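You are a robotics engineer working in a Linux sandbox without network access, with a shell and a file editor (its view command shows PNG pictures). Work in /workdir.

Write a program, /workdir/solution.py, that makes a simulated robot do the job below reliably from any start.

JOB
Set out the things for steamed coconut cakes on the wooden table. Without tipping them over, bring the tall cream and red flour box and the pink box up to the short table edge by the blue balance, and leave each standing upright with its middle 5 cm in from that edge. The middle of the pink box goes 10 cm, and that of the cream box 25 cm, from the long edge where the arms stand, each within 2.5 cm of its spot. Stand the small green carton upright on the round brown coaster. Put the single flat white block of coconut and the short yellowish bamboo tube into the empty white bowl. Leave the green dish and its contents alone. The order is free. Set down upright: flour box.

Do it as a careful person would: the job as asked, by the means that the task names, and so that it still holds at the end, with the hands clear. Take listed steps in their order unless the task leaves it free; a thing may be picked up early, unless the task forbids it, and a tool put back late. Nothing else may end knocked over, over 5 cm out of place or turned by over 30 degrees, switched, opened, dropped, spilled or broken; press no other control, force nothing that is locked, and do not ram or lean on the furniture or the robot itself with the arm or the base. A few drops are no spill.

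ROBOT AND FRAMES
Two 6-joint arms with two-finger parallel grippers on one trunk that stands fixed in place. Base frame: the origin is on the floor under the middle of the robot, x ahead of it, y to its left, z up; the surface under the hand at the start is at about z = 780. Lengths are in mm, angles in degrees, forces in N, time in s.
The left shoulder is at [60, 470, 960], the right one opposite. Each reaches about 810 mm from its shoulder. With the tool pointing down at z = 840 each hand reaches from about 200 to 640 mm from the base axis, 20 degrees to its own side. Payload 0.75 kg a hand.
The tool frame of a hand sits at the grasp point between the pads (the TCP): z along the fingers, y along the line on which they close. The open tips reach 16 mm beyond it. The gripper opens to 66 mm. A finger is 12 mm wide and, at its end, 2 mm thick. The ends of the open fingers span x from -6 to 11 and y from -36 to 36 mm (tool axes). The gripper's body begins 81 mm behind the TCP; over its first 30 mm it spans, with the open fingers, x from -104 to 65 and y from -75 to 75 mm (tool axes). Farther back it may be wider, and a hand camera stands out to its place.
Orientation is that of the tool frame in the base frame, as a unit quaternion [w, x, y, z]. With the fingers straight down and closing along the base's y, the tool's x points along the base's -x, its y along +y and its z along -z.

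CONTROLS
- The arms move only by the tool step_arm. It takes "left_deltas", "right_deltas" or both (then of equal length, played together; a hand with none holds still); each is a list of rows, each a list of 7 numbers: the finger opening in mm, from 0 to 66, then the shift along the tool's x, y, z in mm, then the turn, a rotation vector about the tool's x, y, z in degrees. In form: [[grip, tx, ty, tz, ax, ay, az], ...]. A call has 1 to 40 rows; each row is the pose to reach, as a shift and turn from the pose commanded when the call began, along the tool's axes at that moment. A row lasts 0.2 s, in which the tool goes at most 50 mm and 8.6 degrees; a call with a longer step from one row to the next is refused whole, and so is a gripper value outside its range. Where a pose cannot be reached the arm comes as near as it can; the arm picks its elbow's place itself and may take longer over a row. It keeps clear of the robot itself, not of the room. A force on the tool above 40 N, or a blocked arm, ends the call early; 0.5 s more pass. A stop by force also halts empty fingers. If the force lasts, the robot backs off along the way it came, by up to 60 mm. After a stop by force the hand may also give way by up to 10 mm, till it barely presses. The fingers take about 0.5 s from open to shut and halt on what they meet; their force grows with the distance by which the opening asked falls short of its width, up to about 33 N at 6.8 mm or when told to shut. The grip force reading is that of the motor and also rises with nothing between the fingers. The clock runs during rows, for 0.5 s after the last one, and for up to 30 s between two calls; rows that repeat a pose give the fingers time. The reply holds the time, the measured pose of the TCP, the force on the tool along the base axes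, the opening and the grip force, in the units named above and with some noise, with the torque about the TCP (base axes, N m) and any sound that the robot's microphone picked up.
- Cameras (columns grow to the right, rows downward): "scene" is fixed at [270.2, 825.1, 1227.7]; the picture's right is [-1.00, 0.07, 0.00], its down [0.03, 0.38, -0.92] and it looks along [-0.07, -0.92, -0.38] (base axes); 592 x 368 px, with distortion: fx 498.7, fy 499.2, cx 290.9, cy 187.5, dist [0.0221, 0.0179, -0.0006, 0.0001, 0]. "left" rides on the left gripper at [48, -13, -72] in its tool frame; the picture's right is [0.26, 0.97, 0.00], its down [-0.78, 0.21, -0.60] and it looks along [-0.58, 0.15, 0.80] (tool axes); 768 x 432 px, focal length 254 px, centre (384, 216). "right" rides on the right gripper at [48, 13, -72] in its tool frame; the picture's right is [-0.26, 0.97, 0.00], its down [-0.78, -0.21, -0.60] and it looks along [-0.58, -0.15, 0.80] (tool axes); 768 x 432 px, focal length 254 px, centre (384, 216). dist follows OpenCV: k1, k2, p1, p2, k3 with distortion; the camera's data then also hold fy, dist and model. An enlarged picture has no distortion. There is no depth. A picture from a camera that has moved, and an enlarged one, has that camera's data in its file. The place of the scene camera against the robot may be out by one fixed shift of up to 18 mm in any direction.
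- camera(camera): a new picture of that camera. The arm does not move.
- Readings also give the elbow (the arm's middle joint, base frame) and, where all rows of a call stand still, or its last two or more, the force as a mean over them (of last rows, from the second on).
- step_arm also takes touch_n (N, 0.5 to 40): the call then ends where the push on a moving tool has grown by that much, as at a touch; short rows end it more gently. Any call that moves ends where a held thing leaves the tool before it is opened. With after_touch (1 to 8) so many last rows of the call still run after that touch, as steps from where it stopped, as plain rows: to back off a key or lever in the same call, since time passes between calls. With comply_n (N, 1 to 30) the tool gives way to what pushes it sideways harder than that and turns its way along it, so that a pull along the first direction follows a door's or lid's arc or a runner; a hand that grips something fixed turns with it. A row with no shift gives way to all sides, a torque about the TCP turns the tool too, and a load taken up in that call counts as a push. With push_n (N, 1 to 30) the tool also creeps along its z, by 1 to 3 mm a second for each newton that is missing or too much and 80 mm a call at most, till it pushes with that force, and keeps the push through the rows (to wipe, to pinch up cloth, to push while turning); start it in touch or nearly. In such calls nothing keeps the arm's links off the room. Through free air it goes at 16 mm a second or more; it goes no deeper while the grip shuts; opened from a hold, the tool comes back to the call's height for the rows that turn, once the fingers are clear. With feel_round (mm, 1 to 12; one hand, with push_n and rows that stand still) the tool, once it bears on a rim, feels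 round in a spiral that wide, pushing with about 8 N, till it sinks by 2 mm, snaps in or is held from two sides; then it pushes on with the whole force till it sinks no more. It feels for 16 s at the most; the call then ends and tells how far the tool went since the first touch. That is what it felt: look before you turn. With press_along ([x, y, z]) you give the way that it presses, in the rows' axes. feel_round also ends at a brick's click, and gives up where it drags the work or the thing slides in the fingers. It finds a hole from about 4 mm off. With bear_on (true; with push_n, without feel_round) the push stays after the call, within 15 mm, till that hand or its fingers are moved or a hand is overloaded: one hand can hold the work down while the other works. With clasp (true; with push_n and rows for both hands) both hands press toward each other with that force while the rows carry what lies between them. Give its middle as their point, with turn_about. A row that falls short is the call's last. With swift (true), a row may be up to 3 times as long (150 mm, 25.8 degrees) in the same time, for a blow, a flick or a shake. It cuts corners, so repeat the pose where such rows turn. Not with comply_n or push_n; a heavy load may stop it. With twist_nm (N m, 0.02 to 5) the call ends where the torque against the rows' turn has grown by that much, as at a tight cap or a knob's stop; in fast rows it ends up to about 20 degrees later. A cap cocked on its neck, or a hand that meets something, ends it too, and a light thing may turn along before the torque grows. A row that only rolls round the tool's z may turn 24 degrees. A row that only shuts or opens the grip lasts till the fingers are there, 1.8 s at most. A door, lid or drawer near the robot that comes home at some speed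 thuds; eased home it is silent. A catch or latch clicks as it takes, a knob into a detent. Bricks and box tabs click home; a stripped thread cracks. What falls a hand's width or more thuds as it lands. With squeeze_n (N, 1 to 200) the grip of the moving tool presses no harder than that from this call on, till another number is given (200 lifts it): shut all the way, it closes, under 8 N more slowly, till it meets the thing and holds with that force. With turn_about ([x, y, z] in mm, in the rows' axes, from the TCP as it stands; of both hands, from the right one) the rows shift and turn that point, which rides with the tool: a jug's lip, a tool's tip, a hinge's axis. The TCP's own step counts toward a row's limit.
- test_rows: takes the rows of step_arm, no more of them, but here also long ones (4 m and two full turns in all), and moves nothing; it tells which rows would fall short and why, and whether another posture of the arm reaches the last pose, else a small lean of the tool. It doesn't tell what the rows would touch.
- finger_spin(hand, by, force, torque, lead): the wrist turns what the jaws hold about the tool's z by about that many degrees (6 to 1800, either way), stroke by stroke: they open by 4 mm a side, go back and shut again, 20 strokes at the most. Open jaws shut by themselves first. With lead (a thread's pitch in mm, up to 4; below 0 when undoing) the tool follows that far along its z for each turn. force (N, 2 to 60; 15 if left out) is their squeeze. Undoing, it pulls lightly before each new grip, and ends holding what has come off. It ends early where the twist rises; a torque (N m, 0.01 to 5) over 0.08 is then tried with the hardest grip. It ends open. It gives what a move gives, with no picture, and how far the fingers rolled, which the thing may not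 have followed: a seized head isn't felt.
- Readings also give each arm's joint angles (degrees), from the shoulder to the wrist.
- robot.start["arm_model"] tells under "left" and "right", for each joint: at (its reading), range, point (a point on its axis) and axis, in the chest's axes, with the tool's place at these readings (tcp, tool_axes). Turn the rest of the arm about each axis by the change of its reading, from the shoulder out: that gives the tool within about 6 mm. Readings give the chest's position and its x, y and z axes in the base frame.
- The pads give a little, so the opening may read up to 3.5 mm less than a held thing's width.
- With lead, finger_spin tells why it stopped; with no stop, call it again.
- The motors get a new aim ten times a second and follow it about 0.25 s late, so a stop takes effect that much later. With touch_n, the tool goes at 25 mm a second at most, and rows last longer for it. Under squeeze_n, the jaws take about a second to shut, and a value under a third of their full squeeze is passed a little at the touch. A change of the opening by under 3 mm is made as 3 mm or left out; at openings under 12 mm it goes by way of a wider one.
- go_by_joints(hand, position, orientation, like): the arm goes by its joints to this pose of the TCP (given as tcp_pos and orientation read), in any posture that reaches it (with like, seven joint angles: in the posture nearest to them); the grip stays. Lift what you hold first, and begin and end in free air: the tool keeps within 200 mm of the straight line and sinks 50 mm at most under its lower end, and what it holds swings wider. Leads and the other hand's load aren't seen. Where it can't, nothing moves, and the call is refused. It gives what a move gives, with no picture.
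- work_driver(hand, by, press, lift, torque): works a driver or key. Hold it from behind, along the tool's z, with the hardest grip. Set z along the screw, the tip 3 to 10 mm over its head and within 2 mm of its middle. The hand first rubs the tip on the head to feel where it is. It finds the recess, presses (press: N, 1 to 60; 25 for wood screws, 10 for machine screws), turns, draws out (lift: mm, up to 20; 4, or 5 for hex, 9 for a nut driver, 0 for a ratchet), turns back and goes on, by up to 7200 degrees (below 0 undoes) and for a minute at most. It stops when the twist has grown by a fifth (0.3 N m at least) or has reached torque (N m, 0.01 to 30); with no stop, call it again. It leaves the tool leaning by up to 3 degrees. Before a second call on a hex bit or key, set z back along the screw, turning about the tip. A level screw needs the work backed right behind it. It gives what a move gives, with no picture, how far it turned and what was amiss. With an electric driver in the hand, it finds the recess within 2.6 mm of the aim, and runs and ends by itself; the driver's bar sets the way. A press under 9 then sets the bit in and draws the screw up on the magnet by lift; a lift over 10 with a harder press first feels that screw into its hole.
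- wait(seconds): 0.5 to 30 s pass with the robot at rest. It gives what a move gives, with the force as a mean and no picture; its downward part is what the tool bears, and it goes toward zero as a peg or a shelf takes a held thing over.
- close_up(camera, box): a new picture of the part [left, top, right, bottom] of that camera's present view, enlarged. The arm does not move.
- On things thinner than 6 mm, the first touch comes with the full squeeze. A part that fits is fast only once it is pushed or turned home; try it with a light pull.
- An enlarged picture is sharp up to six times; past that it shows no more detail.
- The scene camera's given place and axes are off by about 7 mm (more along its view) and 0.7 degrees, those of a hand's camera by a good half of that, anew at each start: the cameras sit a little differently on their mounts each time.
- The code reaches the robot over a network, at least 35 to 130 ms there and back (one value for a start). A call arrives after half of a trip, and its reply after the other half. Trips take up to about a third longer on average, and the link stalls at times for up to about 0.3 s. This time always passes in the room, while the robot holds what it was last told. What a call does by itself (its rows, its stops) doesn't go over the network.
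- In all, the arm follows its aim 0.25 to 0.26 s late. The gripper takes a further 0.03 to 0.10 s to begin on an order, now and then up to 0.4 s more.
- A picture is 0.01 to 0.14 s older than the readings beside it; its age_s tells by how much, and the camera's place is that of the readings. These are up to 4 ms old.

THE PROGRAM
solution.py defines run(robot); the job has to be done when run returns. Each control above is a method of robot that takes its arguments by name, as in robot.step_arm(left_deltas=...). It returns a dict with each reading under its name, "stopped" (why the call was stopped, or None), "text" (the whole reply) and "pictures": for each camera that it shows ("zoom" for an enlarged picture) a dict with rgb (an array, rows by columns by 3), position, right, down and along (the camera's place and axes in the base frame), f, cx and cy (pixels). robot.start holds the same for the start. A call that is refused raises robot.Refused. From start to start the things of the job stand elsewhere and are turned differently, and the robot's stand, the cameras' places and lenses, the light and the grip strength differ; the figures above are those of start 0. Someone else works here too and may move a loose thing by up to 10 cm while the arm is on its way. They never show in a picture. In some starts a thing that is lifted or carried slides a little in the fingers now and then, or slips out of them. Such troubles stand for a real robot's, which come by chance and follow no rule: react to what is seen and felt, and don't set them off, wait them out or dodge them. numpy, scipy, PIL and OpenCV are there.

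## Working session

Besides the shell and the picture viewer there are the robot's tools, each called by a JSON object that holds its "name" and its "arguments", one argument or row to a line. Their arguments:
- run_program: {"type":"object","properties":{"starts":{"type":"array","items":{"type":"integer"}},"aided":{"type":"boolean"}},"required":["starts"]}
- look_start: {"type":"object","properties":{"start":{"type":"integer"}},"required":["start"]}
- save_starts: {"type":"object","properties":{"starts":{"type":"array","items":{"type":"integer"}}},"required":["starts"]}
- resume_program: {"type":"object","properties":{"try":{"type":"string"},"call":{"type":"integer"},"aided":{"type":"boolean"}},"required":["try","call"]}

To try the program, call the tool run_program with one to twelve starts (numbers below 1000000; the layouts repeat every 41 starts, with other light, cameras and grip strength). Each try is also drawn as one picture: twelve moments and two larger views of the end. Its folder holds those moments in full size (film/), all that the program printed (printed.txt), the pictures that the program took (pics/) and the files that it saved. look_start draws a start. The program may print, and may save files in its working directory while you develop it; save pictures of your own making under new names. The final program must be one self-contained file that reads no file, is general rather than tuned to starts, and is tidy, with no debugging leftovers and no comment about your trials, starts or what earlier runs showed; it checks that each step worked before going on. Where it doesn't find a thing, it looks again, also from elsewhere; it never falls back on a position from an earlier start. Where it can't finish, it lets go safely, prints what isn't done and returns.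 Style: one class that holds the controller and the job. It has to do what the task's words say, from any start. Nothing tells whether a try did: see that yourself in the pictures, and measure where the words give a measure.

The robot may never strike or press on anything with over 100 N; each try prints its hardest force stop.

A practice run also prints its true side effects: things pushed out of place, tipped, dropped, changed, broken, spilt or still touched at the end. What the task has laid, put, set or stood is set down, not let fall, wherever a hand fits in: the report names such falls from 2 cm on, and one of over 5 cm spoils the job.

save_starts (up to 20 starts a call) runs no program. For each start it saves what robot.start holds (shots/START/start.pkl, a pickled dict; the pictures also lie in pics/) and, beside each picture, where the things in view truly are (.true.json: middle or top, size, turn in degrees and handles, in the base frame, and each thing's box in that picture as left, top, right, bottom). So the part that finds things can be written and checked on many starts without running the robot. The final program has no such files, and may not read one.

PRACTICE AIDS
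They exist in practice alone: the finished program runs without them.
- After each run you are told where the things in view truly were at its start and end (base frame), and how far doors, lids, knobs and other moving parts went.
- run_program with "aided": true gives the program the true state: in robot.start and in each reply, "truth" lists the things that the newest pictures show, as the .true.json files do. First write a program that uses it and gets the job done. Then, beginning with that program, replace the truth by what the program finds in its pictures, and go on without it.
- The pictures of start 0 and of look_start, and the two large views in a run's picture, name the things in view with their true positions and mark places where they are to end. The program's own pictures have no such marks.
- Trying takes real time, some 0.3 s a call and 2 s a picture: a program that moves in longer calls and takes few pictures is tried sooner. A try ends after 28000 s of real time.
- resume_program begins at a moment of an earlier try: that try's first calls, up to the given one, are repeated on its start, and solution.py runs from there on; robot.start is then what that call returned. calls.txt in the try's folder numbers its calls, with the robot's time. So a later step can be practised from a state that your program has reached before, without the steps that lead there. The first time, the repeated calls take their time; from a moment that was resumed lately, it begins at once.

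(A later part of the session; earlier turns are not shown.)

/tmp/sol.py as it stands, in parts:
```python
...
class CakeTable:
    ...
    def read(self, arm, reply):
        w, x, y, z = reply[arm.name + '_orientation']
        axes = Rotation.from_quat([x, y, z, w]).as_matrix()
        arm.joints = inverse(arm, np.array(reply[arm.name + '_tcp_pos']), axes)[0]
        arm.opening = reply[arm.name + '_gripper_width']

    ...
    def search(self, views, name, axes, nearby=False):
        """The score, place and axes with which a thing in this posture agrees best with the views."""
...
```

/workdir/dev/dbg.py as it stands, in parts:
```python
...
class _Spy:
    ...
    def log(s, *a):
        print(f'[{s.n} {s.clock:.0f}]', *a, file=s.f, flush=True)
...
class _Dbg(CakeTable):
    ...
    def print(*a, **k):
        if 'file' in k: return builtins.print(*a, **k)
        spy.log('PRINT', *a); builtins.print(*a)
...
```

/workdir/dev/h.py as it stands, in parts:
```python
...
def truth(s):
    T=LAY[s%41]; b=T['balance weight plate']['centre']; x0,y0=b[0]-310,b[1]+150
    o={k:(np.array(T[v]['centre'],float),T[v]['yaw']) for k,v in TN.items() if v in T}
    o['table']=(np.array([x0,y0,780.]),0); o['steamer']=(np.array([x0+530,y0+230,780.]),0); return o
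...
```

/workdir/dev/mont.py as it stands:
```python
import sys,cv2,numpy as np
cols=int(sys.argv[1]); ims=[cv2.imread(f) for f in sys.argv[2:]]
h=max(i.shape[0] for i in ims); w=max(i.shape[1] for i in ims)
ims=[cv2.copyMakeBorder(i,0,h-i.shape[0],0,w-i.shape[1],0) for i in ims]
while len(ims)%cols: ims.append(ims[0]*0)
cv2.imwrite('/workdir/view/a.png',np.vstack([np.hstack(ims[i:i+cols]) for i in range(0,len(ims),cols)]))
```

{"name": "run_program", "arguments": {
  "starts": [15,16,17,18,19,20,21,22,33,34],
  "aided": true
}}

```text
start 15: the program ran to its end; ended at 266 s after 210 calls; force stops 0; side effects: none; picture: runs/014_start15/film.png
truly, at the start (base frame, mm): jelly powder box middle [329.0, -375.0, 845.0], turned 0.0 degrees; rice flour box middle [562.0, -361.0, 870.0], turned 0.0 degrees; coconut milk carton middle [578.0, -199.0, 835.0], turned 115.0 degrees; coaster middle [441.0, -168.0, 783.0], turned -44.0 degrees; coconut piece middle [315.0, 179.0, 788.0], turned -87.0 degrees; egg bowl middle [506.0, 50.0, 816.0], turned 0.0 degrees; bamboo tube middle [220.0, 19.0, 815.0], turned -66.0 degrees; balance weight plate middle [510.0, -600.0, 861.0], turned to 0.0 degrees (shut 0.0, open 12.0); balance beam middle [620.0, -600.0, 832.0], turned to -0.0 degrees (shut 0.0, open 7.0); dumpling middle [389.0, 346.0, 801.0], turned -13.0 degrees; dumpling middle [456.0, 320.0, 799.0], turned 0.0 degrees
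truly, at the end (base frame, mm): jelly powder box middle [302.0, -399.0, 845.0], turned 0.0 degrees; wooden table top [625.0, 300.0, 780.0], turned 0.0 degrees; rice flour box middle [452.0, -399.0, 870.0], turned 0.0 degrees; coconut milk carton middle [439.0, -167.0, 841.0], turned 100.0 degrees; coaster middle [441.0, -168.0, 783.0], turned -44.0 degrees; coconut piece middle [507.0, 49.0, 803.0], turned -57.0 degrees; egg bowl middle [506.0, 50.0, 816.0], turned 0.0 degrees; bamboo tube middle [506.0, 49.0, 846.0], turned -77.0 degrees; dumpling middle [456.0, 320.0, 799.0], turned 0.0 degrees; dumpling tray middle [436.0, 380.0, 796.0], turned 0.0 degrees
truly, parts that move: balance weight plate turns from 0 (shut) to 12 (open) degrees: 0 at the start, 0 to 0 on the way, 0 at the end; balance beam turns from 0 (shut) to 7 (open) degrees: -0 at the start, -0 to -0 on the way, -0 at the end; balance goods pan turns from 0 (shut) to 12 (open) degrees: 0 at the start, 0 to 0 on the way, 0 at the end
All is set out.

start 16: the program ran to its end; ended at 242 s after 201 calls; force stops 0; side effects: none; picture: runs/014_start16/film.png
truly, at the start (base frame, mm): jelly powder box middle [265.0, -182.0, 845.0], turned 0.0 degrees; wooden table top [625.0, 350.0, 780.0], turned 0.0 degrees; rice flour box middle [502.0, -189.0, 870.0], turned 0.0 degrees; coconut milk carton middle [545.0, -98.0, 835.0], turned 69.0 degrees; coaster middle [394.0, -98.0, 783.0], turned 174.0 degrees; coconut piece middle [418.0, 233.0, 788.0], turned 180.0 degrees; egg bowl middle [378.0, 73.0, 816.0], turned -93.0 degrees; bamboo tube middle [248.0, 4.0, 815.0], turned -40.0 degrees; balance weight plate middle [510.0, -550.0, 861.0], turned to 0.0 degrees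 (shut 0.0, open 12.0); tempeh slice middle [557.0, 184.0, 791.0], turned 0.0 degrees; tempeh slice middle [557.0, 220.0, 791.0], turned 0.0 degrees; tempeh dish middle [557.0, 220.0, 795.0], turned 0.0 degrees; dumpling middle [337.0, 370.0, 799.0], turned 0.0 degrees; tempeh slice middle [557.0, 256.0, 791.0], turned 0.0 degrees; dumpling middle [270.0, 396.0, 801.0], turned -13.0 degrees
truly, at the end (base frame, mm): jelly powder box middle [301.0, -349.0, 845.0], turned 0.0 degrees; wooden table top [625.0, 350.0, 780.0], turned 0.0 degrees; rice flour box middle [449.0, -349.0, 870.0], turned 1.0 degrees; coconut milk carton middle [390.0, -96.0, 841.0], turned 98.0 degrees; coaster middle [394.0, -98.0, 783.0], turned 174.0 degrees; coconut piece middle [379.0, 73.0, 803.0], turned 166.0 degrees; egg bowl middle [379.0, 76.0, 816.0], turned -93.0 degrees; bamboo tube middle [380.0, 73.0, 846.0], turned -33.0 degrees; dumpling middle [270.0, 396.0, 801.0], turned -13.0 degrees; dumpling middle [337.0, 370.0, 799.0], turned 0.0 degrees; dumpling middle [271.0, 464.0, 801.0], turned 85.0 degrees; dumpling tray middle [317.0, 430.0, 796.0], turned 0.0 degrees; balance weight plate middle [510.0, -550.0, 861.0], turned to 0.0 degrees (shut 0.0, open 12.0)
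truly, parts that move: balance weight plate turns from 0 (shut) to 12 (open) degrees: 0 at the start, 0 to 0 on the way, 0 at the end; balance beam turns from 0 (shut) to 7 (open) degrees: -0 at the start, -0 to -0 on the way, -0 at the end; balance goods pan turns from 0 (shut) to 12 (open) degrees: 0 at the start, 0 to 0 on the way, 0 at the end
All is set out.

start 17: the program ran to its end; ended at 259 s after 206 calls; force stops 0; side effects: none; picture: runs/014_start17/film.png
truly, at the start (base frame, mm): jelly powder box middle [298.0, -283.0, 845.0], turned 0.0 degrees; rice flour box middle [547.0, -324.0, 870.0], turned 0.0 degrees; coconut milk carton middle [534.0, -231.0, 835.0], turned -16.0 degrees; coaster middle [336.0, -142.0, 783.0], turned 99.0 degrees; coconut piece middle [241.0, 122.0, 788.0], turned -130.0 degrees; egg bowl middle [422.0, 2.0, 816.0], turned -4.0 degrees; bamboo tube middle [265.0, 13.0, 815.0], turned 55.0 degrees; dumpling middle [390.0, 266.0, 799.0], turned 0.0 degrees; dumpling middle [323.0, 292.0, 801.0], turned -13.0 degrees; balance weight plate middle [510.0, -550.0, 861.0], turned to 0.0 degrees (shut 0.0, open 12.0); tempeh slice middle [610.0, 80.0, 791.0], turned 0.0 degrees; dumpling tray middle [370.0, 326.0, 796.0], turned 0.0 degrees; tempeh slice middle [610.0, 116.0, 791.0], turned 0.0 degrees; tempeh dish middle [610.0, 116.0, 795.0], turned 0.0 degrees; dumpling middle [428.0, 326.0, 801.0], turned -22.0 degrees; dumpling middle [324.0, 360.0, 801.0], turned 85.0 degrees
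truly, at the end (base frame, mm): jelly powder box middle [299.0, -349.0, 845.0], turned 0.0 degrees; rice flour box middle [449.0, -350.0, 870.0], turned 0.0 degrees; coconut milk carton middle [338.0, -141.0, 841.0], turned 16.0 degrees; coaster middle [336.0, -141.0, 783.0], turned 99.0 degrees; coconut piece middle [423.0, 4.0, 803.0], turned -85.0 degrees; egg bowl middle [421.0, 2.0, 816.0], turned -4.0 degrees; bamboo tube middle [420.0, 3.0, 846.0], turned 58.0 degrees; dumpling tray middle [370.0, 326.0, 796.0], turned 0.0 degrees; balance weight plate middle [510.0, -550.0, 861.0], turned to 0.0 degrees (shut 0.0, open 12.0)
truly, parts that move: balance weight plate turns from 0 (shut) to 12 (open) degrees: 0 at the start, 0 to 0 on the way, 0 at the end; balance beam turns from 0 (shut) to 7 (open) degrees: -0 at the start, -0 to -0 on the way, -0 at the end; balance goods pan turns from 0 (shut) to 12 (open) degrees: 0 at the start, 0 to 0 on the way, 0 at the end
All is set out.

start 18: the program ran to its end; ended at 247 s after 210 calls; force stops 0; side effects: none; picture: runs/014_start18/film.png
truly, at the start (base frame, mm): jelly powder box middle [389.0, -276.0, 845.0], turned 0.0 degrees; wooden table top [625.0, 400.0, 780.0], turned 0.0 degrees; rice flour box middle [489.0, -115.0, 870.0], turned 0.0 degrees; coconut milk carton middle [603.0, 66.0, 835.0], turned -69.0 degrees; coaster middle [276.0, -57.0, 783.0], turned 81.0 degrees; coconut piece middle [272.0, 248.0, 788.0], turned -60.0 degrees; egg bowl middle [427.0, 200.0, 816.0], turned -166.0 degrees; bamboo tube middle [239.0, 159.0, 815.0], turned 32.0 degrees; dumpling middle [425.0, 420.0, 799.0], turned 0.0 degrees; tempeh slice middle [645.0, 234.0, 791.0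], turned 0.0 degrees; dumpling middle [358.0, 446.0, 801.0], turned -13.0 degrees; tempeh slice middle [645.0, 270.0, 791.0], turned 0.0 degrees; tempeh dish middle [645.0, 270.0, 795.0], turned 0.0 degrees; balance weight plate middle [510.0, -500.0, 861.0], turned to 0.0 degrees (shut 0.0, open 12.0); tempeh slice middle [645.0, 306.0, 791.0], turned 0.0 degrees
truly, at the end (base frame, mm): jelly powder box middle [274.0, -301.0, 845.0], turned 0.0 degrees; wooden table top [625.0, 400.0, 780.0], turned 0.0 degrees; rice flour box middle [426.0, -299.0, 870.0], turned 0.0 degrees; coconut milk carton middle [275.0, -58.0, 841.0], turned -38.0 degrees; coaster middle [276.0, -57.0, 783.0], turned 80.0 degrees; coconut piece middle [428.0, 196.0, 803.0], turned -59.0 degrees; egg bowl middle [427.0, 200.0, 816.0], turned -166.0 degrees; bamboo tube middle [426.0, 200.0, 846.0], turned 31.0 degrees; dumpling middle [358.0, 446.0, 801.0], turned -13.0 degrees; dumpling middle [425.0, 420.0, 799.0], turned 0.0 degrees; dumpling middle [359.0, 514.0, 801.0], turned 85.0 degrees; dumpling tray middle [405.0, 480.0, 796.0], turned 0.0 degrees; balance weight plate middle [510.0, -500.0, 861.0], turned to 0.0 degrees (shut 0.0, open 12.0); dumpling middle [422.0, 530.0, 799.0], turned -28.0 degrees; dumpling middle [463.0, 480.0, 801.0], turned -22.0 degrees
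truly, parts that move: balance weight plate turns from 0 (shut) to 12 (open) degrees: 0 at the start, 0 to 0 on the way, 0 at the end; balance beam turns from 0 (shut) to 7 (open) degrees: -0 at the start, -0 to -0 on the way, -0 at the end; balance goods pan turns from 0 (shut) to 12 (open) degrees: 0 at the start, 0 to 0 on the way, 0 at the end; tea urn tap turns from 0 (shut) to 55 (open) degrees: -0 at the start, -0 to -0 on the way, -0 at the end
All is set out.

start 19: the program ran to its end; ended at 274 s after 222 calls; force stops 0; side effects: none; picture: runs/014_start19/film.png
truly, at the start (base frame, mm): jelly powder box middle [340.0, -280.0, 845.0], turned 0.0 degrees; rice flour box middle [415.0, -206.0, 870.0], turned 0.0 degrees; coconut milk carton middle [476.0, -25.0, 835.0], turned -40.0 degrees; coaster middle [244.0, -80.0, 783.0], turned -110.0 degrees; coconut piece middle [293.0, 269.0, 788.0], turned 147.0 degrees; egg bowl middle [388.0, 100.0, 816.0], turned 0.0 degrees; bamboo tube middle [260.0, 52.0, 815.0], turned 89.0 degrees; tempeh slice middle [558.0, 184.0, 791.0], turned 0.0 degrees; dumpling middle [338.0, 370.0, 799.0], turned 0.0 degrees; tempeh slice middle [558.0, 220.0, 791.0], turned 0.0 degrees; tempeh dish middle [558.0, 220.0, 795.0], turned 0.0 degrees; dumpling middle [271.0, 396.0, 801.0], turned -13.0 degrees; tempeh slice middle [558.0, 256.0, 791.0], turned 0.0 degrees
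truly, at the end (base frame, mm): jelly powder box middle [300.0, -346.0, 845.0], turned 0.0 degrees; rice flour box middle [445.0, -343.0, 870.0], turned 0.0 degrees; coconut milk carton middle [243.0, -81.0, 841.0], turned -40.0 degrees; coaster middle [244.0, -81.0, 783.0], turned -110.0 degrees; coconut piece middle [389.0, 91.0, 803.0], turned 168.0 degrees; egg bowl middle [388.0, 100.0, 816.0], turned 0.0 degrees; bamboo tube middle [387.0, 99.0, 846.0], turned 103.0 degrees; dumpling middle [271.0, 396.0, 801.0], turned -13.0 degrees; dumpling middle [338.0, 370.0, 799.0], turned 0.0 degrees; dumpling middle [272.0, 464.0, 801.0], turned 85.0 degrees; dumpling tray middle [318.0, 430.0, 796.0], turned 0.0 degrees; dumpling middle [376.0, 430.0, 801.0], turned -22.0 degrees; dumpling middle [335.0, 480.0, 799.0], turned -28.0 degrees; balance weight plate middle [510.0, -550.0, 861.0], turned to 0.0 degrees (shut 0.0, open 12.0)
truly, parts that move: balance weight plate turns from 0 (shut) to 12 (open) degrees: 0 at the start, 0 to 0 on the way, 0 at the end; balance beam turns from 0 (shut) to 7 (open) degrees: -0 at the start, -0 to -0 on the way, -0 at the end; balance goods pan turns from 0 (shut) to 12 (open) degrees: 0 at the start, 0 to 0 on the way, 0 at the end
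Trouble: the coconut has slipped out.
All is set out.

start 20: the program ran to its end; ended at 312 s after 253 calls; force stops 0; side effects: none; picture: runs/014_start20/film.png
truly, at the start (base frame, mm): jelly powder box middle [417.0, -413.0, 845.0], turned 0.0 degrees; wooden table top [675.0, 300.0, 780.0], turned 0.0 degrees; rice flour box middle [548.0, -420.0, 870.0], turned 0.0 degrees; coconut milk carton middle [602.0, -326.0, 835.0], turned -16.0 degrees; coaster middle [423.0, -254.0, 783.0], turned 94.0 degrees; coconut piece middle [352.0, 58.0, 788.0], turned -29.0 degrees; egg bowl middle [446.0, -74.0, 816.0], turned -88.0 degrees; bamboo tube middle [331.0, -247.0, 815.0], turned 106.0 degrees; bread slice middle [420.0, 630.0, 787.0]; dumpling middle [437.0, 282.0, 799.0], turned -28.0 degrees; dumpling middle [374.0, 266.0, 801.0], turned 85.0 degrees; dumpling tray middle [420.0, 232.0, 796.0], turned 0.0 degrees; dumpling middle [478.0, 232.0, 801.0], turned -22.0 degrees; balance weight plate middle [560.0, -600.0, 861.0], turned to 0.0 degrees (shut 0.0, open 12.0); dumpling middle [373.0, 198.0, 801.0], turned -13.0 degrees; coffee bean bowl middle [680.0, 580.0, 811.0], turned 0.0 degrees
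truly, at the end (base frame, mm): jelly powder box middle [353.0, -397.0, 845.0], turned -1.0 degrees; wooden table top [675.0, 300.0, 780.0], turned 0.0 degrees; rice flour box middle [498.0, -399.0, 870.0], turned 1.0 degrees; coconut milk carton middle [425.0, -253.0, 841.0], turned -106.0 degrees; coaster middle [424.0, -253.0, 783.0], turned 94.0 degrees; coconut piece middle [445.0, -72.0, 803.0], turned -28.0 degrees; egg bowl middle [446.0, -74.0, 816.0], turned -88.0 degrees; bamboo tube middle [447.0, -72.0, 846.0], turned 96.0 degrees; dumpling middle [374.0, 266.0, 801.0], turned 85.0 degrees; dumpling middle [373.0, 198.0, 801.0], turned -13.0 degrees; dumpling middle [437.0, 282.0, 799.0], turned -28.0 degrees; dumpling tray middle [420.0, 232.0, 796.0], turned 0.0 degrees; dumpling middle [440.0, 172.0, 799.0], turned 0.0 degrees; dumpling middle [478.0, 232.0, 801.0], turned -22.0 degrees
truly, parts that move: balance weight plate turns from 0 (shut) to 12 (open) degrees: 0 at the start, 0 to 0 on the way, 0 at the end; balance beam turns from 0 (shut) to 7 (open) degrees: -0 at the start, -0 to -0 on the way, -0 at the end; balance goods pan turns from 0 (shut) to 12 (open) degrees: 0 at the start, 0 to 0 on the way, 0 at the end
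Trouble: something has been moved.
Trouble: the coconut has slipped out.
All is set out.

start 21: the program ran to its end; ended at 244 s after 203 calls; force stops 0; side effects: none; picture: runs/014_start21/film.png
truly, at the start (base frame, mm): jelly powder box middle [307.0, -230.0, 845.0], turned 0.0 degrees; rice flour box middle [567.0, -303.0, 870.0], turned 0.0 degrees; coconut milk carton middle [583.0, -86.0, 835.0], turned -159.0 degrees; coaster middle [362.0, -118.0, 783.0], turned 127.0 degrees; coconut piece middle [242.0, 277.0, 788.0], turned 22.0 degrees; egg bowl middle [370.0, 113.0, 816.0], turned 107.0 degrees; bamboo tube middle [221.0, 61.0, 815.0], turned -77.0 degrees; balance weight plate middle [510.0, -500.0, 861.0], turned to 0.0 degrees (shut 0.0, open 12.0); tempeh slice middle [610.0, 192.0, 791.0], turned 0.0 degrees; tempeh slice middle [610.0, 228.0, 791.0], turned 0.0 degrees; tempeh dish middle [610.0, 228.0, 795.0], turned 0.0 degrees; dumpling middle [390.0, 378.0, 799.0], turned 0.0 degrees; tempeh slice middle [610.0, 264.0, 791.0], turned 0.0 degrees; dumpling middle [323.0, 404.0, 801.0], turned -13.0 degrees
truly, at the end (base frame, mm): jelly powder box middle [301.0, -299.0, 845.0], turned 0.0 degrees; rice flour box middle [448.0, -300.0, 870.0], turned 0.0 degrees; coconut milk carton middle [361.0, -118.0, 841.0], turned -160.0 degrees; coaster middle [362.0, -117.0, 783.0], turned 128.0 degrees; coconut piece middle [370.0, 111.0, 803.0], turned -7.0 degrees; egg bowl middle [370.0, 113.0, 816.0], turned 107.0 degrees; bamboo tube middle [369.0, 113.0, 846.0], turned -75.0 degrees; dumpling middle [323.0, 404.0, 801.0], turned -13.0 degrees; dumpling middle [390.0, 378.0, 799.0], turned 0.0 degrees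; dumpling middle [324.0, 472.0, 801.0], turned 85.0 degrees; dumpling tray middle [370.0, 438.0, 796.0], turned 0.0 degrees; dumpling middle [387.0, 488.0, 799.0], turned -28.0 degrees; dumpling middle [428.0, 438.0, 801.0], turned -22.0 degrees; balance weight plate middle [510.0, -500.0, 861.0], turned to 0.0 degrees (shut 0.0, open 12.0)
truly, parts that move: balance weight plate turns from 0 (shut) to 12 (open) degrees: 0 at the start, 0 to 0 on the way, 0 at the end; balance beam turns from 0 (shut) to 7 (open) degrees: -0 at the start, -0 to -0 on the way, -0 at the end; balance goods pan turns from 0 (shut) to 12 (open) degrees: 0 at the start, 0 to 0 on the way, 0 at the end
All is set out.

start 22: the program ran to its end; ended at 276 s after 224 calls; force stops 0; side effects: none; picture: runs/014_start22/film.png
truly, at the start (base frame, mm): jelly powder box middle [487.0, -181.0, 845.0], turned 0.0 degrees; rice flour box middle [562.0, -100.0, 870.0], turned 0.0 degrees; coconut milk carton middle [545.0, -29.0, 835.0], turned -150.0 degrees; coaster middle [312.0, -73.0, 783.0], turned 178.0 degrees; coconut piece middle [332.0, 244.0, 788.0], turned 55.0 degrees; egg bowl middle [490.0, 132.0, 816.0], turned 0.0 degrees; bamboo tube middle [402.0, 4.0, 815.0], turned -24.0 degrees; dumpling middle [440.0, 402.0, 799.0], turned 0.0 degrees; tempeh slice middle [660.0, 216.0, 791.0], turned 0.0 degrees; dumpling middle [373.0, 428.0, 801.0], turned -13.0 degrees; tempeh slice middle [660.0, 252.0, 791.0], turned 0.0 degrees; tempeh dish middle [660.0, 252.0, 795.0], turned 0.0 degrees
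truly, at the end (base frame, mm): jelly powder box middle [352.0, -349.0, 845.0], turned 0.0 degrees; rice flour box middle [501.0, -349.0, 870.0], turned 1.0 degrees; coconut milk carton middle [310.0, -72.0, 841.0], turned -151.0 degrees; coaster middle [313.0, -72.0, 783.0], turned 178.0 degrees; coconut piece middle [483.0, 132.0, 803.0], turned 100.0 degrees; egg bowl middle [484.0, 132.0, 816.0], turned 0.0 degrees; bamboo tube middle [485.0, 130.0, 846.0], turned -15.0 degrees
truly, parts that move: balance weight plate turns from 0 (shut) to 12 (open) degrees: 0 at the start, 0 to 0 on the way, 0 at the end; balance beam turns from 0 (shut) to 7 (open) degrees: -0 at the start, -0 to -0 on the way, -0 at the end; balance goods pan turns from 0 (shut) to 12 (open) degrees: 0 at the start, 0 to 0 on the way, 0 at the end
All is set out.

start 33: the program ran to its end; ended at 240 s after 197 calls; force stops 0; side effects: none; picture: runs/014_start33/film.png
truly, at the start (base frame, mm): jelly powder box middle [294.0, -323.0, 845.0], turned 0.0 degrees; wooden table top [675.0, 300.0, 780.0], turned 0.0 degrees; rice flour box middle [549.0, -382.0, 870.0], turned 0.0 degrees; coconut milk carton middle [540.0, -159.0, 835.0], turned -76.0 degrees; coaster middle [423.0, -189.0, 783.0], turned -47.0 degrees; coconut piece middle [508.0, 97.0, 788.0], turned 4.0 degrees; egg bowl middle [490.0, -27.0, 816.0], turned 0.0 degrees; bamboo tube middle [326.0, -137.0, 815.0], turned -86.0 degrees; dumpling middle [437.0, 353.0, 799.0], turned -28.0 degrees; dumpling middle [374.0, 337.0, 801.0], turned 85.0 degrees; bread slice middle [420.0, 630.0, 787.0]; dumpling tray middle [420.0, 303.0, 796.0], turned 0.0 degrees; dumpling middle [478.0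, 303.0, 801.0], turned -22.0 degrees; dumpling middle [373.0, 269.0, 801.0], turned -13.0 degrees; dumpling middle [440.0, 243.0, 799.0], turned 0.0 degrees; coffee bean bowl middle [680.0, 580.0, 811.0], turned 0.0 degrees
truly, at the end (base frame, mm): jelly powder box middle [350.0, -398.0, 845.0], turned 0.0 degrees; wooden table top [675.0, 300.0, 780.0], turned 0.0 degrees; rice flour box middle [501.0, -401.0, 870.0], turned 0.0 degrees; coconut milk carton middle [423.0, -189.0, 841.0], turned -106.0 degrees; coaster middle [423.0, -189.0, 783.0], turned -47.0 degrees; coconut piece middle [489.0, -27.0, 803.0], turned 34.0 degrees; egg bowl middle [490.0, -27.0, 816.0], turned 0.0 degrees; bamboo tube middle [492.0, -27.0, 846.0], turned -75.0 degrees; dumpling middle [374.0, 337.0, 801.0], turned 85.0 degrees; dumpling middle [373.0, 269.0, 801.0], turned -13.0 degrees; dumpling middle [437.0, 353.0, 799.0], turned -28.0 degrees; dumpling tray middle [420.0, 303.0, 796.0], turned 0.0 degrees; dumpling middle [440.0, 243.0, 799.0], turned 0.0 degrees; dumpling middle [478.0, 303.0, 801.0], turned -22.0 degrees
truly, parts that move: balance weight plate turns from 0 (shut) to 12 (open) degrees: 0 at the start, 0 to 0 on the way, 0 at the end; balance beam turns from 0 (shut) to 7 (open) degrees: -0 at the start, -0 to -0 on the way, -0 at the end; balance goods pan turns from 0 (shut) to 12 (open) degrees: 0 at the start, 0 to 0 on the way, 0 at the end
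All is set out.

start 34: the program ran to its end; ended at 353 s after 292 calls; force stops 0; side effects: none; picture: runs/014_start34/film.png
truly, at the start (base frame, mm): jelly powder box middle [275.0, -366.0, 845.0], turned 0.0 degrees; wooden table top [625.0, 350.0, 780.0], turned 0.0 degrees; rice flour box middle [462.0, -287.0, 870.0], turned 0.0 degrees; coconut milk carton middle [584.0, -212.0, 835.0], turned 114.0 degrees; coaster middle [393.0, -178.0, 783.0], turned -152.0 degrees; coconut piece middle [345.0, 133.0, 788.0], turned -10.0 degrees; egg bowl middle [367.0, -7.0, 816.0], turned -104.0 degrees; bamboo tube middle [240.0, 21.0, 815.0], turned 1.0 degrees; balance weight plate middle [510.0, -550.0, 861.0], turned to 0.0 degrees (shut 0.0, open 12.0); dumpling middle [390.0, 255.0, 799.0], turned 0.0 degrees; dumpling middle [323.0, 281.0, 801.0], turned -13.0 degrees; tempeh slice middle [610.0, 69.0, 791.0], turned 0.0 degrees; dumpling tray middle [370.0, 315.0, 796.0], turned 0.0 degrees; tempeh slice middle [610.0, 105.0, 791.0], turned 0.0 degrees; tempeh dish middle [610.0, 105.0, 795.0], turned 0.0 degrees; dumpling middle [428.0, 315.0, 801.0], turned -22.0 degrees
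truly, at the end (base frame, mm): jelly powder box middle [300.0, -349.0, 845.0], turned 0.0 degrees; wooden table top [625.0, 350.0, 780.0], turned 0.0 degrees; rice flour box middle [450.0, -349.0, 870.0], turned -1.0 degrees; coconut milk carton middle [394.0, -178.0, 841.0], turned -140.0 degrees; coaster middle [393.0, -177.0, 783.0], turned -152.0 degrees; coconut piece middle [368.0, -9.0, 803.0], turned -25.0 degrees; egg bowl middle [367.0, -7.0, 816.0], turned -104.0 degrees; bamboo tube middle [367.0, -6.0, 846.0], turned 1.0 degrees; dumpling middle [324.0, 349.0, 801.0], turned 85.0 degrees; dumpling middle [323.0, 281.0, 801.0], turned -13.0 degrees; dumpling middle [387.0, 365.0, 799.0], turned -28.0 degrees; dumpling tray middle [370.0, 315.0, 796.0], turned 0.0 degrees; dumpling middle [390.0, 255.0, 799.0], turned 0.0 degrees; dumpling middle [428.0, 315.0, 801.0], turned -22.0 degrees; balance weight plate middle [510.0, -550.0, 861.0], turned to 0.0 degrees (shut 0.0, open 12.0)
truly, parts that move: balance weight plate turns from 0 (shut) to 12 (open) degrees: 0 at the start, 0 to 0 on the way, 0 at the end; balance beam turns from 0 (shut) to 7 (open) degrees: -0 at the start, -0 to -0 on the way, -0 at the end; balance goods pan turns from 0 (shut) to 12 (open) degrees: 0 at the start, 0 to 0 on the way, 0 at the end
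All is set out.
```

```bash
cd /workdir && grep -h "map table\|map steamer" runs/014_start1[89]/log.txt; for d in runs/013_* runs/014_*; do s=${d##*start}; python3 - $d $s <<'E'
import sys,re; sys.path.insert(0,'dev')
from h import *
T=truth(int(sys.argv[2])); t=open(sys.argv[1]+'/log.txt').read(); o=''
for n in ('table','steamer'):
    m=re.search(r'map %s \[(.*?)\]\s+\[(.*?)\]'%n,t); p=np.array(m[1].split(),float); e=eval(re.search(r'END (\{.*\})',t)[1])[n]
    o+=f' {n} {(p-T[n][0])[:2]} end {(e-T[n][0])[:2]} fit {m[2]}'
print(sys.argv[2],o)
E
done; python3 dev/mont.py 3 $(ls runs/014_start18/o*.jpg | head -9)
```

```text
[26 31]   map steamer [ 730.7 -112.8  779.9]  [4.36, 0.86]
[26 31]   map table [ 175.2 -343.4  779.9]  [3.04, 0.77]
[26 31]   map steamer [ 734.8 -166.8  780. ]  [4.43, 0.84]
[26 31]   map table [ 202.2 -396.2  779.9]  [3.34, 0.88]
10  table [-2.3  0.9] end [-2.  1.] fit 3.2, 0.89 steamer [1.2 0.4] end [1. 0.] fit 3.98, 0.86
11  table [-0.4  0.7] end [0. 1.] fit 2.82, 0.92 steamer [2.4 0.1] end [3. 0.] fit 3.65, 0.86
12  table [-2.4  4.4] end [-2.  4.] fit 2.07, 0.9 steamer [-1.4  3.6] end [0. 4.] fit 3.85, 0.87
13  table [ 2.9 -3.2] end [ 3. -3.] fit 2.63, 0.87 steamer [ 2.7 -3.4] end [ 3. -3.] fit 4.52, 0.83
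14  table [-3.2 -1.2] end [-3. -1.] fit 2.82, 0.83 steamer [ 0.  -1.1] end [ 0. -2.] fit 4.08, 0.86
2  table [-4.1  0.6] end [-3.  0.] fit 2.61, 0.82 steamer [-1.1 -0.7] end [-1.  0.] fit 3.92, 0.84
6  table [-1.8 -0.1] end [-2.  0.] fit 3.17, 0.9 steamer [-0.6  0.1] end [0. 0.] fit 4.31, 0.85
7  table [-3.4  0.2] end [-3.  0.] fit 3.05, 0.9 steamer [-1.1 -0.7] end [-1. -1.] fit 3.89, 0.84
8  table [1.7 1.8] end [2. 1.] fit 2.61, 0.91 steamer [1. 1.] end [1. 1.] fit 3.53, 0.83
9  table [2.9 2.2] end [3. 2.] fit 2.43, 0.88 steamer [5.  0.9] end [5. 1.] fit 3.95, 0.87
15  table [1.7 2.4] end [2. 2.] fit 2.56, 0.92 steamer [4.1 1.4] end [4. 0.] fit 3.81, 0.85
16  table [ 0.6 -4.9] end [ 1. -5.] fit 3.49, 0.9 steamer [ 4.2 -4.8] end [ 4. -5.] fit 2.94, 0.82
17  table [-0.3  2.6] end [0. 2.] fit 3.05, 0.88 steamer [1.6 2.1] end [2. 2.] fit 4.05, 0.86
18  table [-24.8   6.6] end [-24.   6.] fit 3.04, 0.77 steamer [0.7 7.2] end [1. 6.] fit 4.36, 0.86
19  table [2.2 3.8] end [3. 3.] fit 3.34, 0.88 steamer [4.8 3.2] end [7. 3.] fit 4.43, 0.84
20  table [2.4 1.3] end [2. 1.] fit 2.09, 0.85 steamer [3.  0.8] end [3. 1.] fit 4.95, 0.81
21  table [-0.6  1.2] end [0. 1.] fit 3.06, 0.74 steamer [0.9 0.7] end [2. 1.] fit 4.45, 0.84
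22  table [ 2.6 -1.4] end [ 3. -2.] fit 3.72, 0.8 steamer [ 4.3 -1.1] end [ 4. -1.] fit 3.87, 0.86
33  table [-0.7  1.5] end [-1.  2.] fit 2.4, 0.74 steamer [0.2 1.2] end [0. 1.] fit 4.38, 0.86
34  table [-1.4  1. ] end [-1.  1.] fit 2.36, 0.86 steamer [-0.2  1.5] end [1. 1.] fit 3.89, 0.85
```

View /workdir/view/a.png

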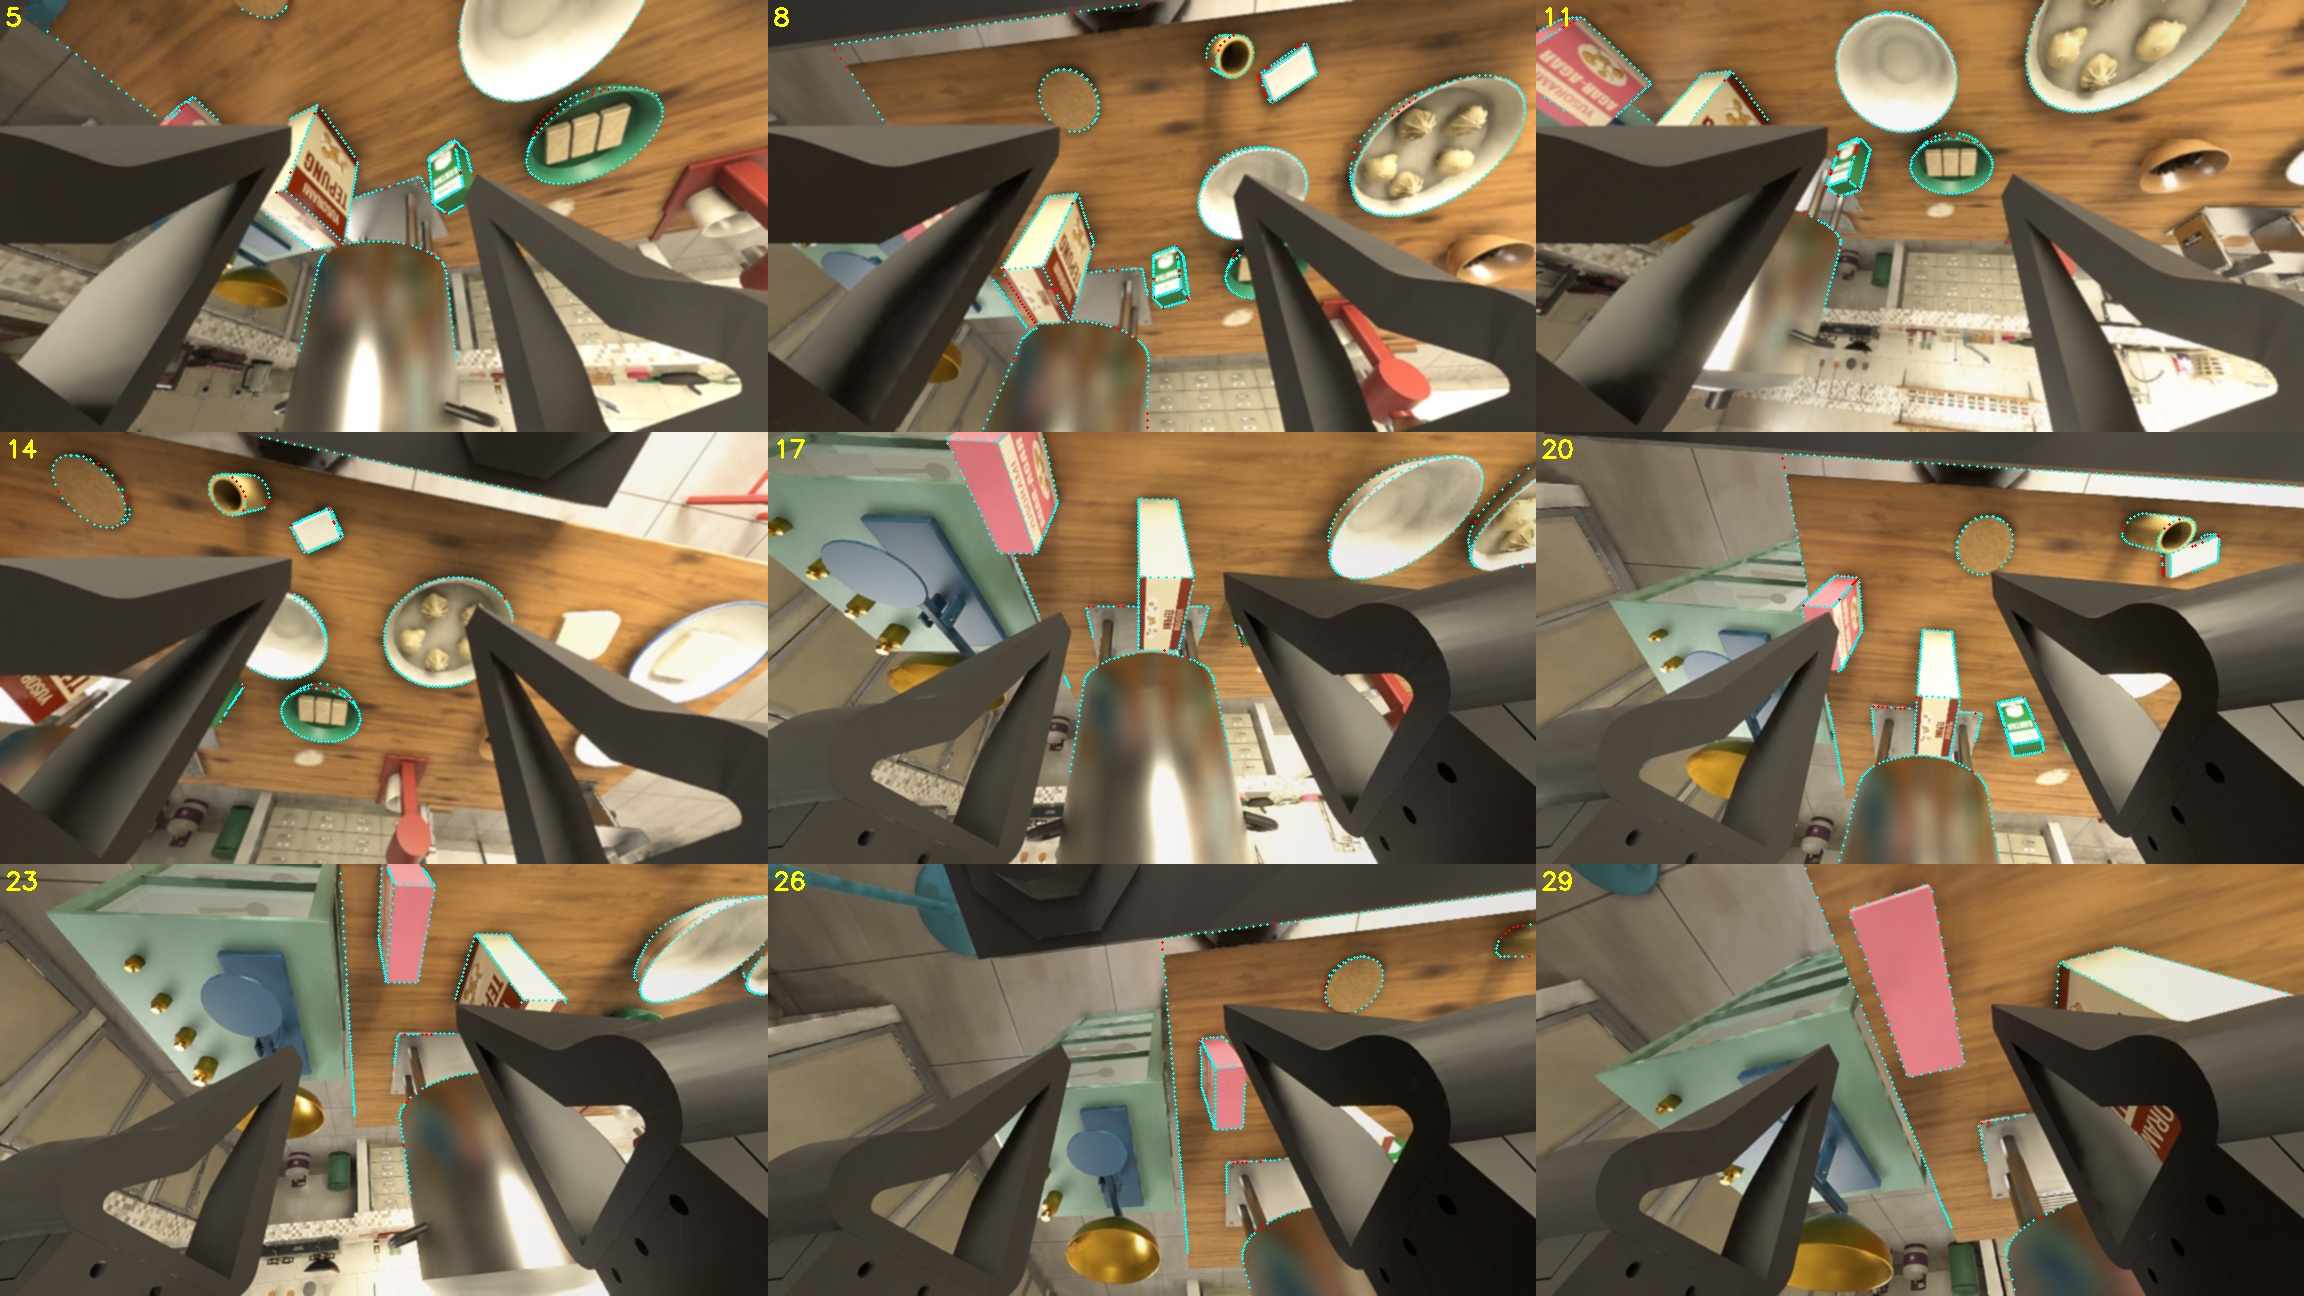

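```bash
cd /workdir && cat dev/t_survey.py; ls runs/014_start18 | head -8; ls runs/014_start18/pics | head; cat /tmp/rand1.txt | wc -l; grep -E "FAIL|Trouble|Error" /tmp/rand1.txt | cut -c1-220
```

```text
sys_path=__import__('sys').path.insert(0,'dev')
from h import *
S=load(sorted(glob.glob('src/*.py')))
def one(st):
    d=f'runs/007_start{st}'; s,L=pickle.load(open(d+'/log.pkl','rb')); T=truth(st); t0=time.time()
    R=S.Record(start=s); c=S.CakeTable(R); views=[]
    for i,e in enumerate(L):
        if e[0]=='wait': R.wait=lambda seconds,r=e[3]:r
        if e[0]=='cam':
            e[3]['pictures'][e[1]]['rgb']=cv2.imread(sorted(glob.glob(d+'/pics/*.png'))[3+len(views)])[...,::-1]; R.camera=lambda camera:e[3]
            views.append(c.snap(c.arms[e[1]=='right']))
    del views[4]
    c.map_table(views)
    out=f'{st} t {time.time()-t0:.0f}'
    for n in S.KINDS:
        if n not in c.things: out+=f' | {n[:5]} MISSING'; continue
        p,R=c.where(n); sh,f=c.agreement(views,n,p,R); e=p[:2]-T[n][0][:2] if n in T else [0,0]
        out+=f' | {n[:4]} {e[0]:.0f},{e[1]:.0f}'+f' {f:.2f}'[1:].replace('0.',' .')
    print(out,flush=True)
    return c,views
if __name__=='__main__':
    from multiprocessing import Pool
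    def f(s): one(s)
    Pool(2).map(f,[int(a) for a in sys.argv[1:]],1)
calls.txt
film
film.png
log.txt
o005.jpg
o008.jpg
o011.jpg
o014.jpg
000_left.json
000_left.png
000_right.json
000_right.png
000_scene.json
000_scene.png
006_left.json
006_left.png
010_left.json
010_left.png
124
1110 18s  | pink r t0 c1 | flou r t15 c5 h43 | coco l t-15 c14 | tube l t10 c6 ('FAIL', ['carton'])
```

```bash
cd /workdir && for s in 19 20; do grep -B7 -A16 "slipped out" runs/014_start$s/log.txt | cut -c1-215; echo; done
```

```text
[130 158]   look l [210.9 -49.4 958.7 -40.1  26.1] res [-0.1 -0.4  1.3  0.   0.  -0. ] | carton err[ 3.6  4.  -0.1]/-1  | cart1.0:0.95 
[130 158] PICK coconut left [296.9 271.9 800.1 -32.8 -15. ] -> [392.6 103.3 815.2 -32.8 -15. ] bowl w40.0 c16
[133 164]   look l [258.9 106.2 905.5 -36.8   5.3] res [-0.9 -0.1  0.6 -0.   0.2 -0.2] | coconut err[ 1.1  3.2 -0.1]/0  | coco0.8:0.81 
[136 168]   look l [308.3 262.6 858.4 -32.1 -15.1] res [-0.4 -0.3 -0.2 -0.2  0.   0.3] | coconut err[ 3.7  4.1 -0.2]/1  | dish0.4:0.67 coco1.0:0.93 
[139 170]   look l [304.2 268.2 825.  -32.8 -15.4] res [-0.6 -0.4  0.8  0.   0.1 -0. ] | coconut err[ 3.8  4.7 -0.3]/0  | coco1.0:0.95 
[142 174]   grip 0 -> 39.7 11.1 [297.9 272.2 799.  -32.7 -14.9]
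[144 179] STOP stopped in row 5 (left hand): the held thing left the tool; the commanded pose is now the measured one
[144 179] PRINT Trouble: the coconut has slipped out.
[146 183]   grip 66.0 -> 66.0 0.1 [336.8 226.7 939.  -27.5 -15. ]
[148 184]   look l [336.7 227.2 937.9 -27.8 -15.1] res [-0.7  0.2 -0.3 -0.1  0.3 -0.3] | coconut err[-2.4  0.4  0. ]/-16  | coco1.0:0.08 
[148 184] LOOKFOR coconut
[151 187]   look l [ 227.8  226.2 1085.   -13.8   -6. ] res [ 0.2  0.3  0.1  0.   0.  -0. ] | None   | coco1.0:0.44 coas0.7:0.67 
[151 187]   -> True [324.6 234.2 788. ] err[1.6 4.2 0. ]/0
[151 187] PICK coconut left [322.6 234.6 800.2 -11.7  15. ] -> [388.9 104.9 815.2 -11.7  15. ] bowl w40.0 c11
[154 194]   look l [306.5 234.2 860.6 -11.4  15. ] res [-0.7 -0.7 -0.7  0.   0.1 -0.1] | coconut err[ 0.6  4.4 -0.1]/-0  | coco1.0:0.83 
[157 196]   look l [316.3 236.4 824.  -12.   14.9] res [-0.6 -0.5 -0.2  0.2  0.3 -0.1] | coconut err[ 1.6  4.8 -0.1]/-0  | coco1.0:0.80 
[160 201]   grip 0 -> 39.4 11.1 [325.2 234.2 801.1 -12.4  15.6]
[164 206]   look l [335.  213.5 893.2  -0.6  15.6] res [-0.5 -0.1 -0.7  0.   0.1 -0.1] | bowl err[ 5.   3.4 -0.5] | held err[ 1.3  5.4 -1. ]/-1 w39.4 | bowl0.3:0.91 coco1.0:0.65 
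[167 208]   look l [360.7 153.9 902.2  -1.5  15.7] res [-0.1 -0.2 -0.2  0.1  0.1  0. ] | bowl err[ 2.9  4.5 -0.5] | held err[ 1.   4.9 -1. ]/-1 TILT1 w39.4 | bowl0.2:0.99 coco1.0:0.62 
[170 211]   look l [392.1 105.1 893.5 -11.3  15.8] res [-0.3  0.1 -0.9  0.   0.1  0.1] | bowl err[ 3.   4.6 -0.5] | held err[ 1.4  5.2 -0.8]/-0 w39.4 | bowl0.4:1.00 coco1.0:0.62 
[179 219]   lowered [ 1.4 -1.4 -1.2  0.1  0.4] [3.2, -4.0, 7.7]
[180 220]   grip 56.0 -> 55.5 0.1 [392.3 103.9 814.  -11.6  15.9]
[182 225]   grip 66.0 -> 66.0 0.1 [366.4 109.3 906.3 -11.7  16.1]
[184 226]   look l [366.3 109.1 906.6 -12.   16.2] res [-0.4 -0.  -0.4  0.   0.  -0.2] | coconut err[ 3.5 12.   0. ]/0  | coco1.0:0.39 

[151 186]   look r [ 427.  -251.6  962.    73.6    0.7] res [-0.1 -0.3  0.   0.1 -0.1 -0.1] | carton err[ 1.1  0.1 -0. ]/-0  | cart1.0:0.97 
[151 186] PICK coconut right [352.2  57.7 800.1  61.   10. ] -> [447.1 -74.2 815.4  61.   10. ] bowl w60.0 c20
[154 194]   look r [384.  -95.9 924.9  62.1   5.1] res [ 0.1  0.3 -0.2 -0.   0.1 -0. ] | coconut err[-0.1  0.6 -0.2]/-0  | coco0.2:0.83 
[157 197]   look r [348.3  48.2 857.2  60.6   9.9] res [-0.1  0.5 -0.2  0.1 -0.  -0.1] | coconut err[ 0.   0.1 -0.3]/0  | coco1.0:0.85 
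[160 199]   look r [349.8  54.4 825.9  61.6  10.4] res [ 0.1  0.3  0.1 -0.   0.1  0.1] | coconut err[ 0.1 -0.2 -0.3]/0  | bowl0.2:0.66 coco1.0:0.77 
[163 203]   grip 0 -> 59.6 9.6 [352.4  57.9 798.5  61.2  10.2]
[165 206] STOP stopped in row 1 (right hand): the held thing left the tool; the commanded pose is now the measured one
[165 206] PRINT Trouble: the coconut has slipped out.
[167 209]   grip 66.0 -> 66.0 0.0 [345.   51.  901.3  61.6  11.9]
[169 210]   look r [345.3  51.  901.7  61.6  12. ] res [ 0.1  0.1 -0.1  0.1  0.1 -0. ] | coconut err[4.8 4.7 0. ]/-2  | coco1.0:0.64 
[169 210] LOOKFOR coconut
[173 218]   look l [ 270.9   13.3 1042.   -11.     3.2] res [-0.5 -0.1 -0.5 -0.1 -0.   0. ] | None   | coco1.0:0.56 
[173 218]   -> True [348.8  55.7 788. ] err[1.8 1.7 0. ]/3
[173 218] PICK coconut right [348.3  54.4 800.4  65.7  10. ] -> [447.2 -74.4 815.4  65.7  10. ] bowl w60.0 c20
[177 228]   look r [ 268.1 -215.2 1032.8   26.3   -0.1] res [-0.7 -0.   0.3 -0.  -0.  -0.1] | coconut err[1.8 1.7 0. ]/3  |  
[180 231]   look r [312.  -72.9 936.1  48.1   5.3] res [ 0.1  0.2 -0.7  0.1  0.  -0.1] | coconut err[ 1.2  0.7 -0. ]/1  | coco0.6:0.92 
[183 234]   look r [344.   45.6 861.   66.   10. ] res [-0.   0.2  0.3  0.   0.1 -0. ] | coconut err[ 1.4  0.1 -0.1]/3  | coco1.0:0.87 
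[186 236]   look r [344.   47.7 821.   65.9   9.3] res [-0.1  0.2  0.3 -0.   0.1  0. ] | coconut err[ 1.5 -0.1 -0.2]/3  | bowl0.2:0.67 coco1.0:0.81 
[190 241]   grip 0 -> 60.3 9.6 [347.7  52.4 797.2  66.6   9.7]
[194 245]   look r [363.1  24.4 888.3  75.8   9.8] res [ 0.2  0.1 -0.2  0.1  0.1  0. ] | bowl err[ 1.6  0.6 -0.4] | held err[1.4 0.1 0. ]/3 TILT1 w60.3 | bowl0.4:0.98 dish0.2:0.69 coco1.0:0.66 
[197 248]   look r [405.7 -32.5 895.4  69.    9.5] res [-0.3  0.1 -0.3  0.1  0.2  0. ] | bowl err[ 1.5  0.8 -0.4] | held err[1.2 0.2 0. ]/3 w60.3 | bowl0.3:1.00 coco1.0:0.66 
[200 251]   look r [447.  -74.5 888.5  66.    9.7] res [ 0.   0.2 -0.   0.   0.1  0.1] | bowl err[ 2.   0.6 -0.4] | held err[1.7 0.2 0.2]/3 w60.3 | bowl0.5:1.00 coco1.0:0.57 
[208 258]   lowered [-1.4  0.8  0.  -0.   0. ] [1.9, 1.7, 5.0]
[209 259]   grip 66.0 -> 65.8 0.0 [446.1 -74.4 812.3  65.7   9.7]
```

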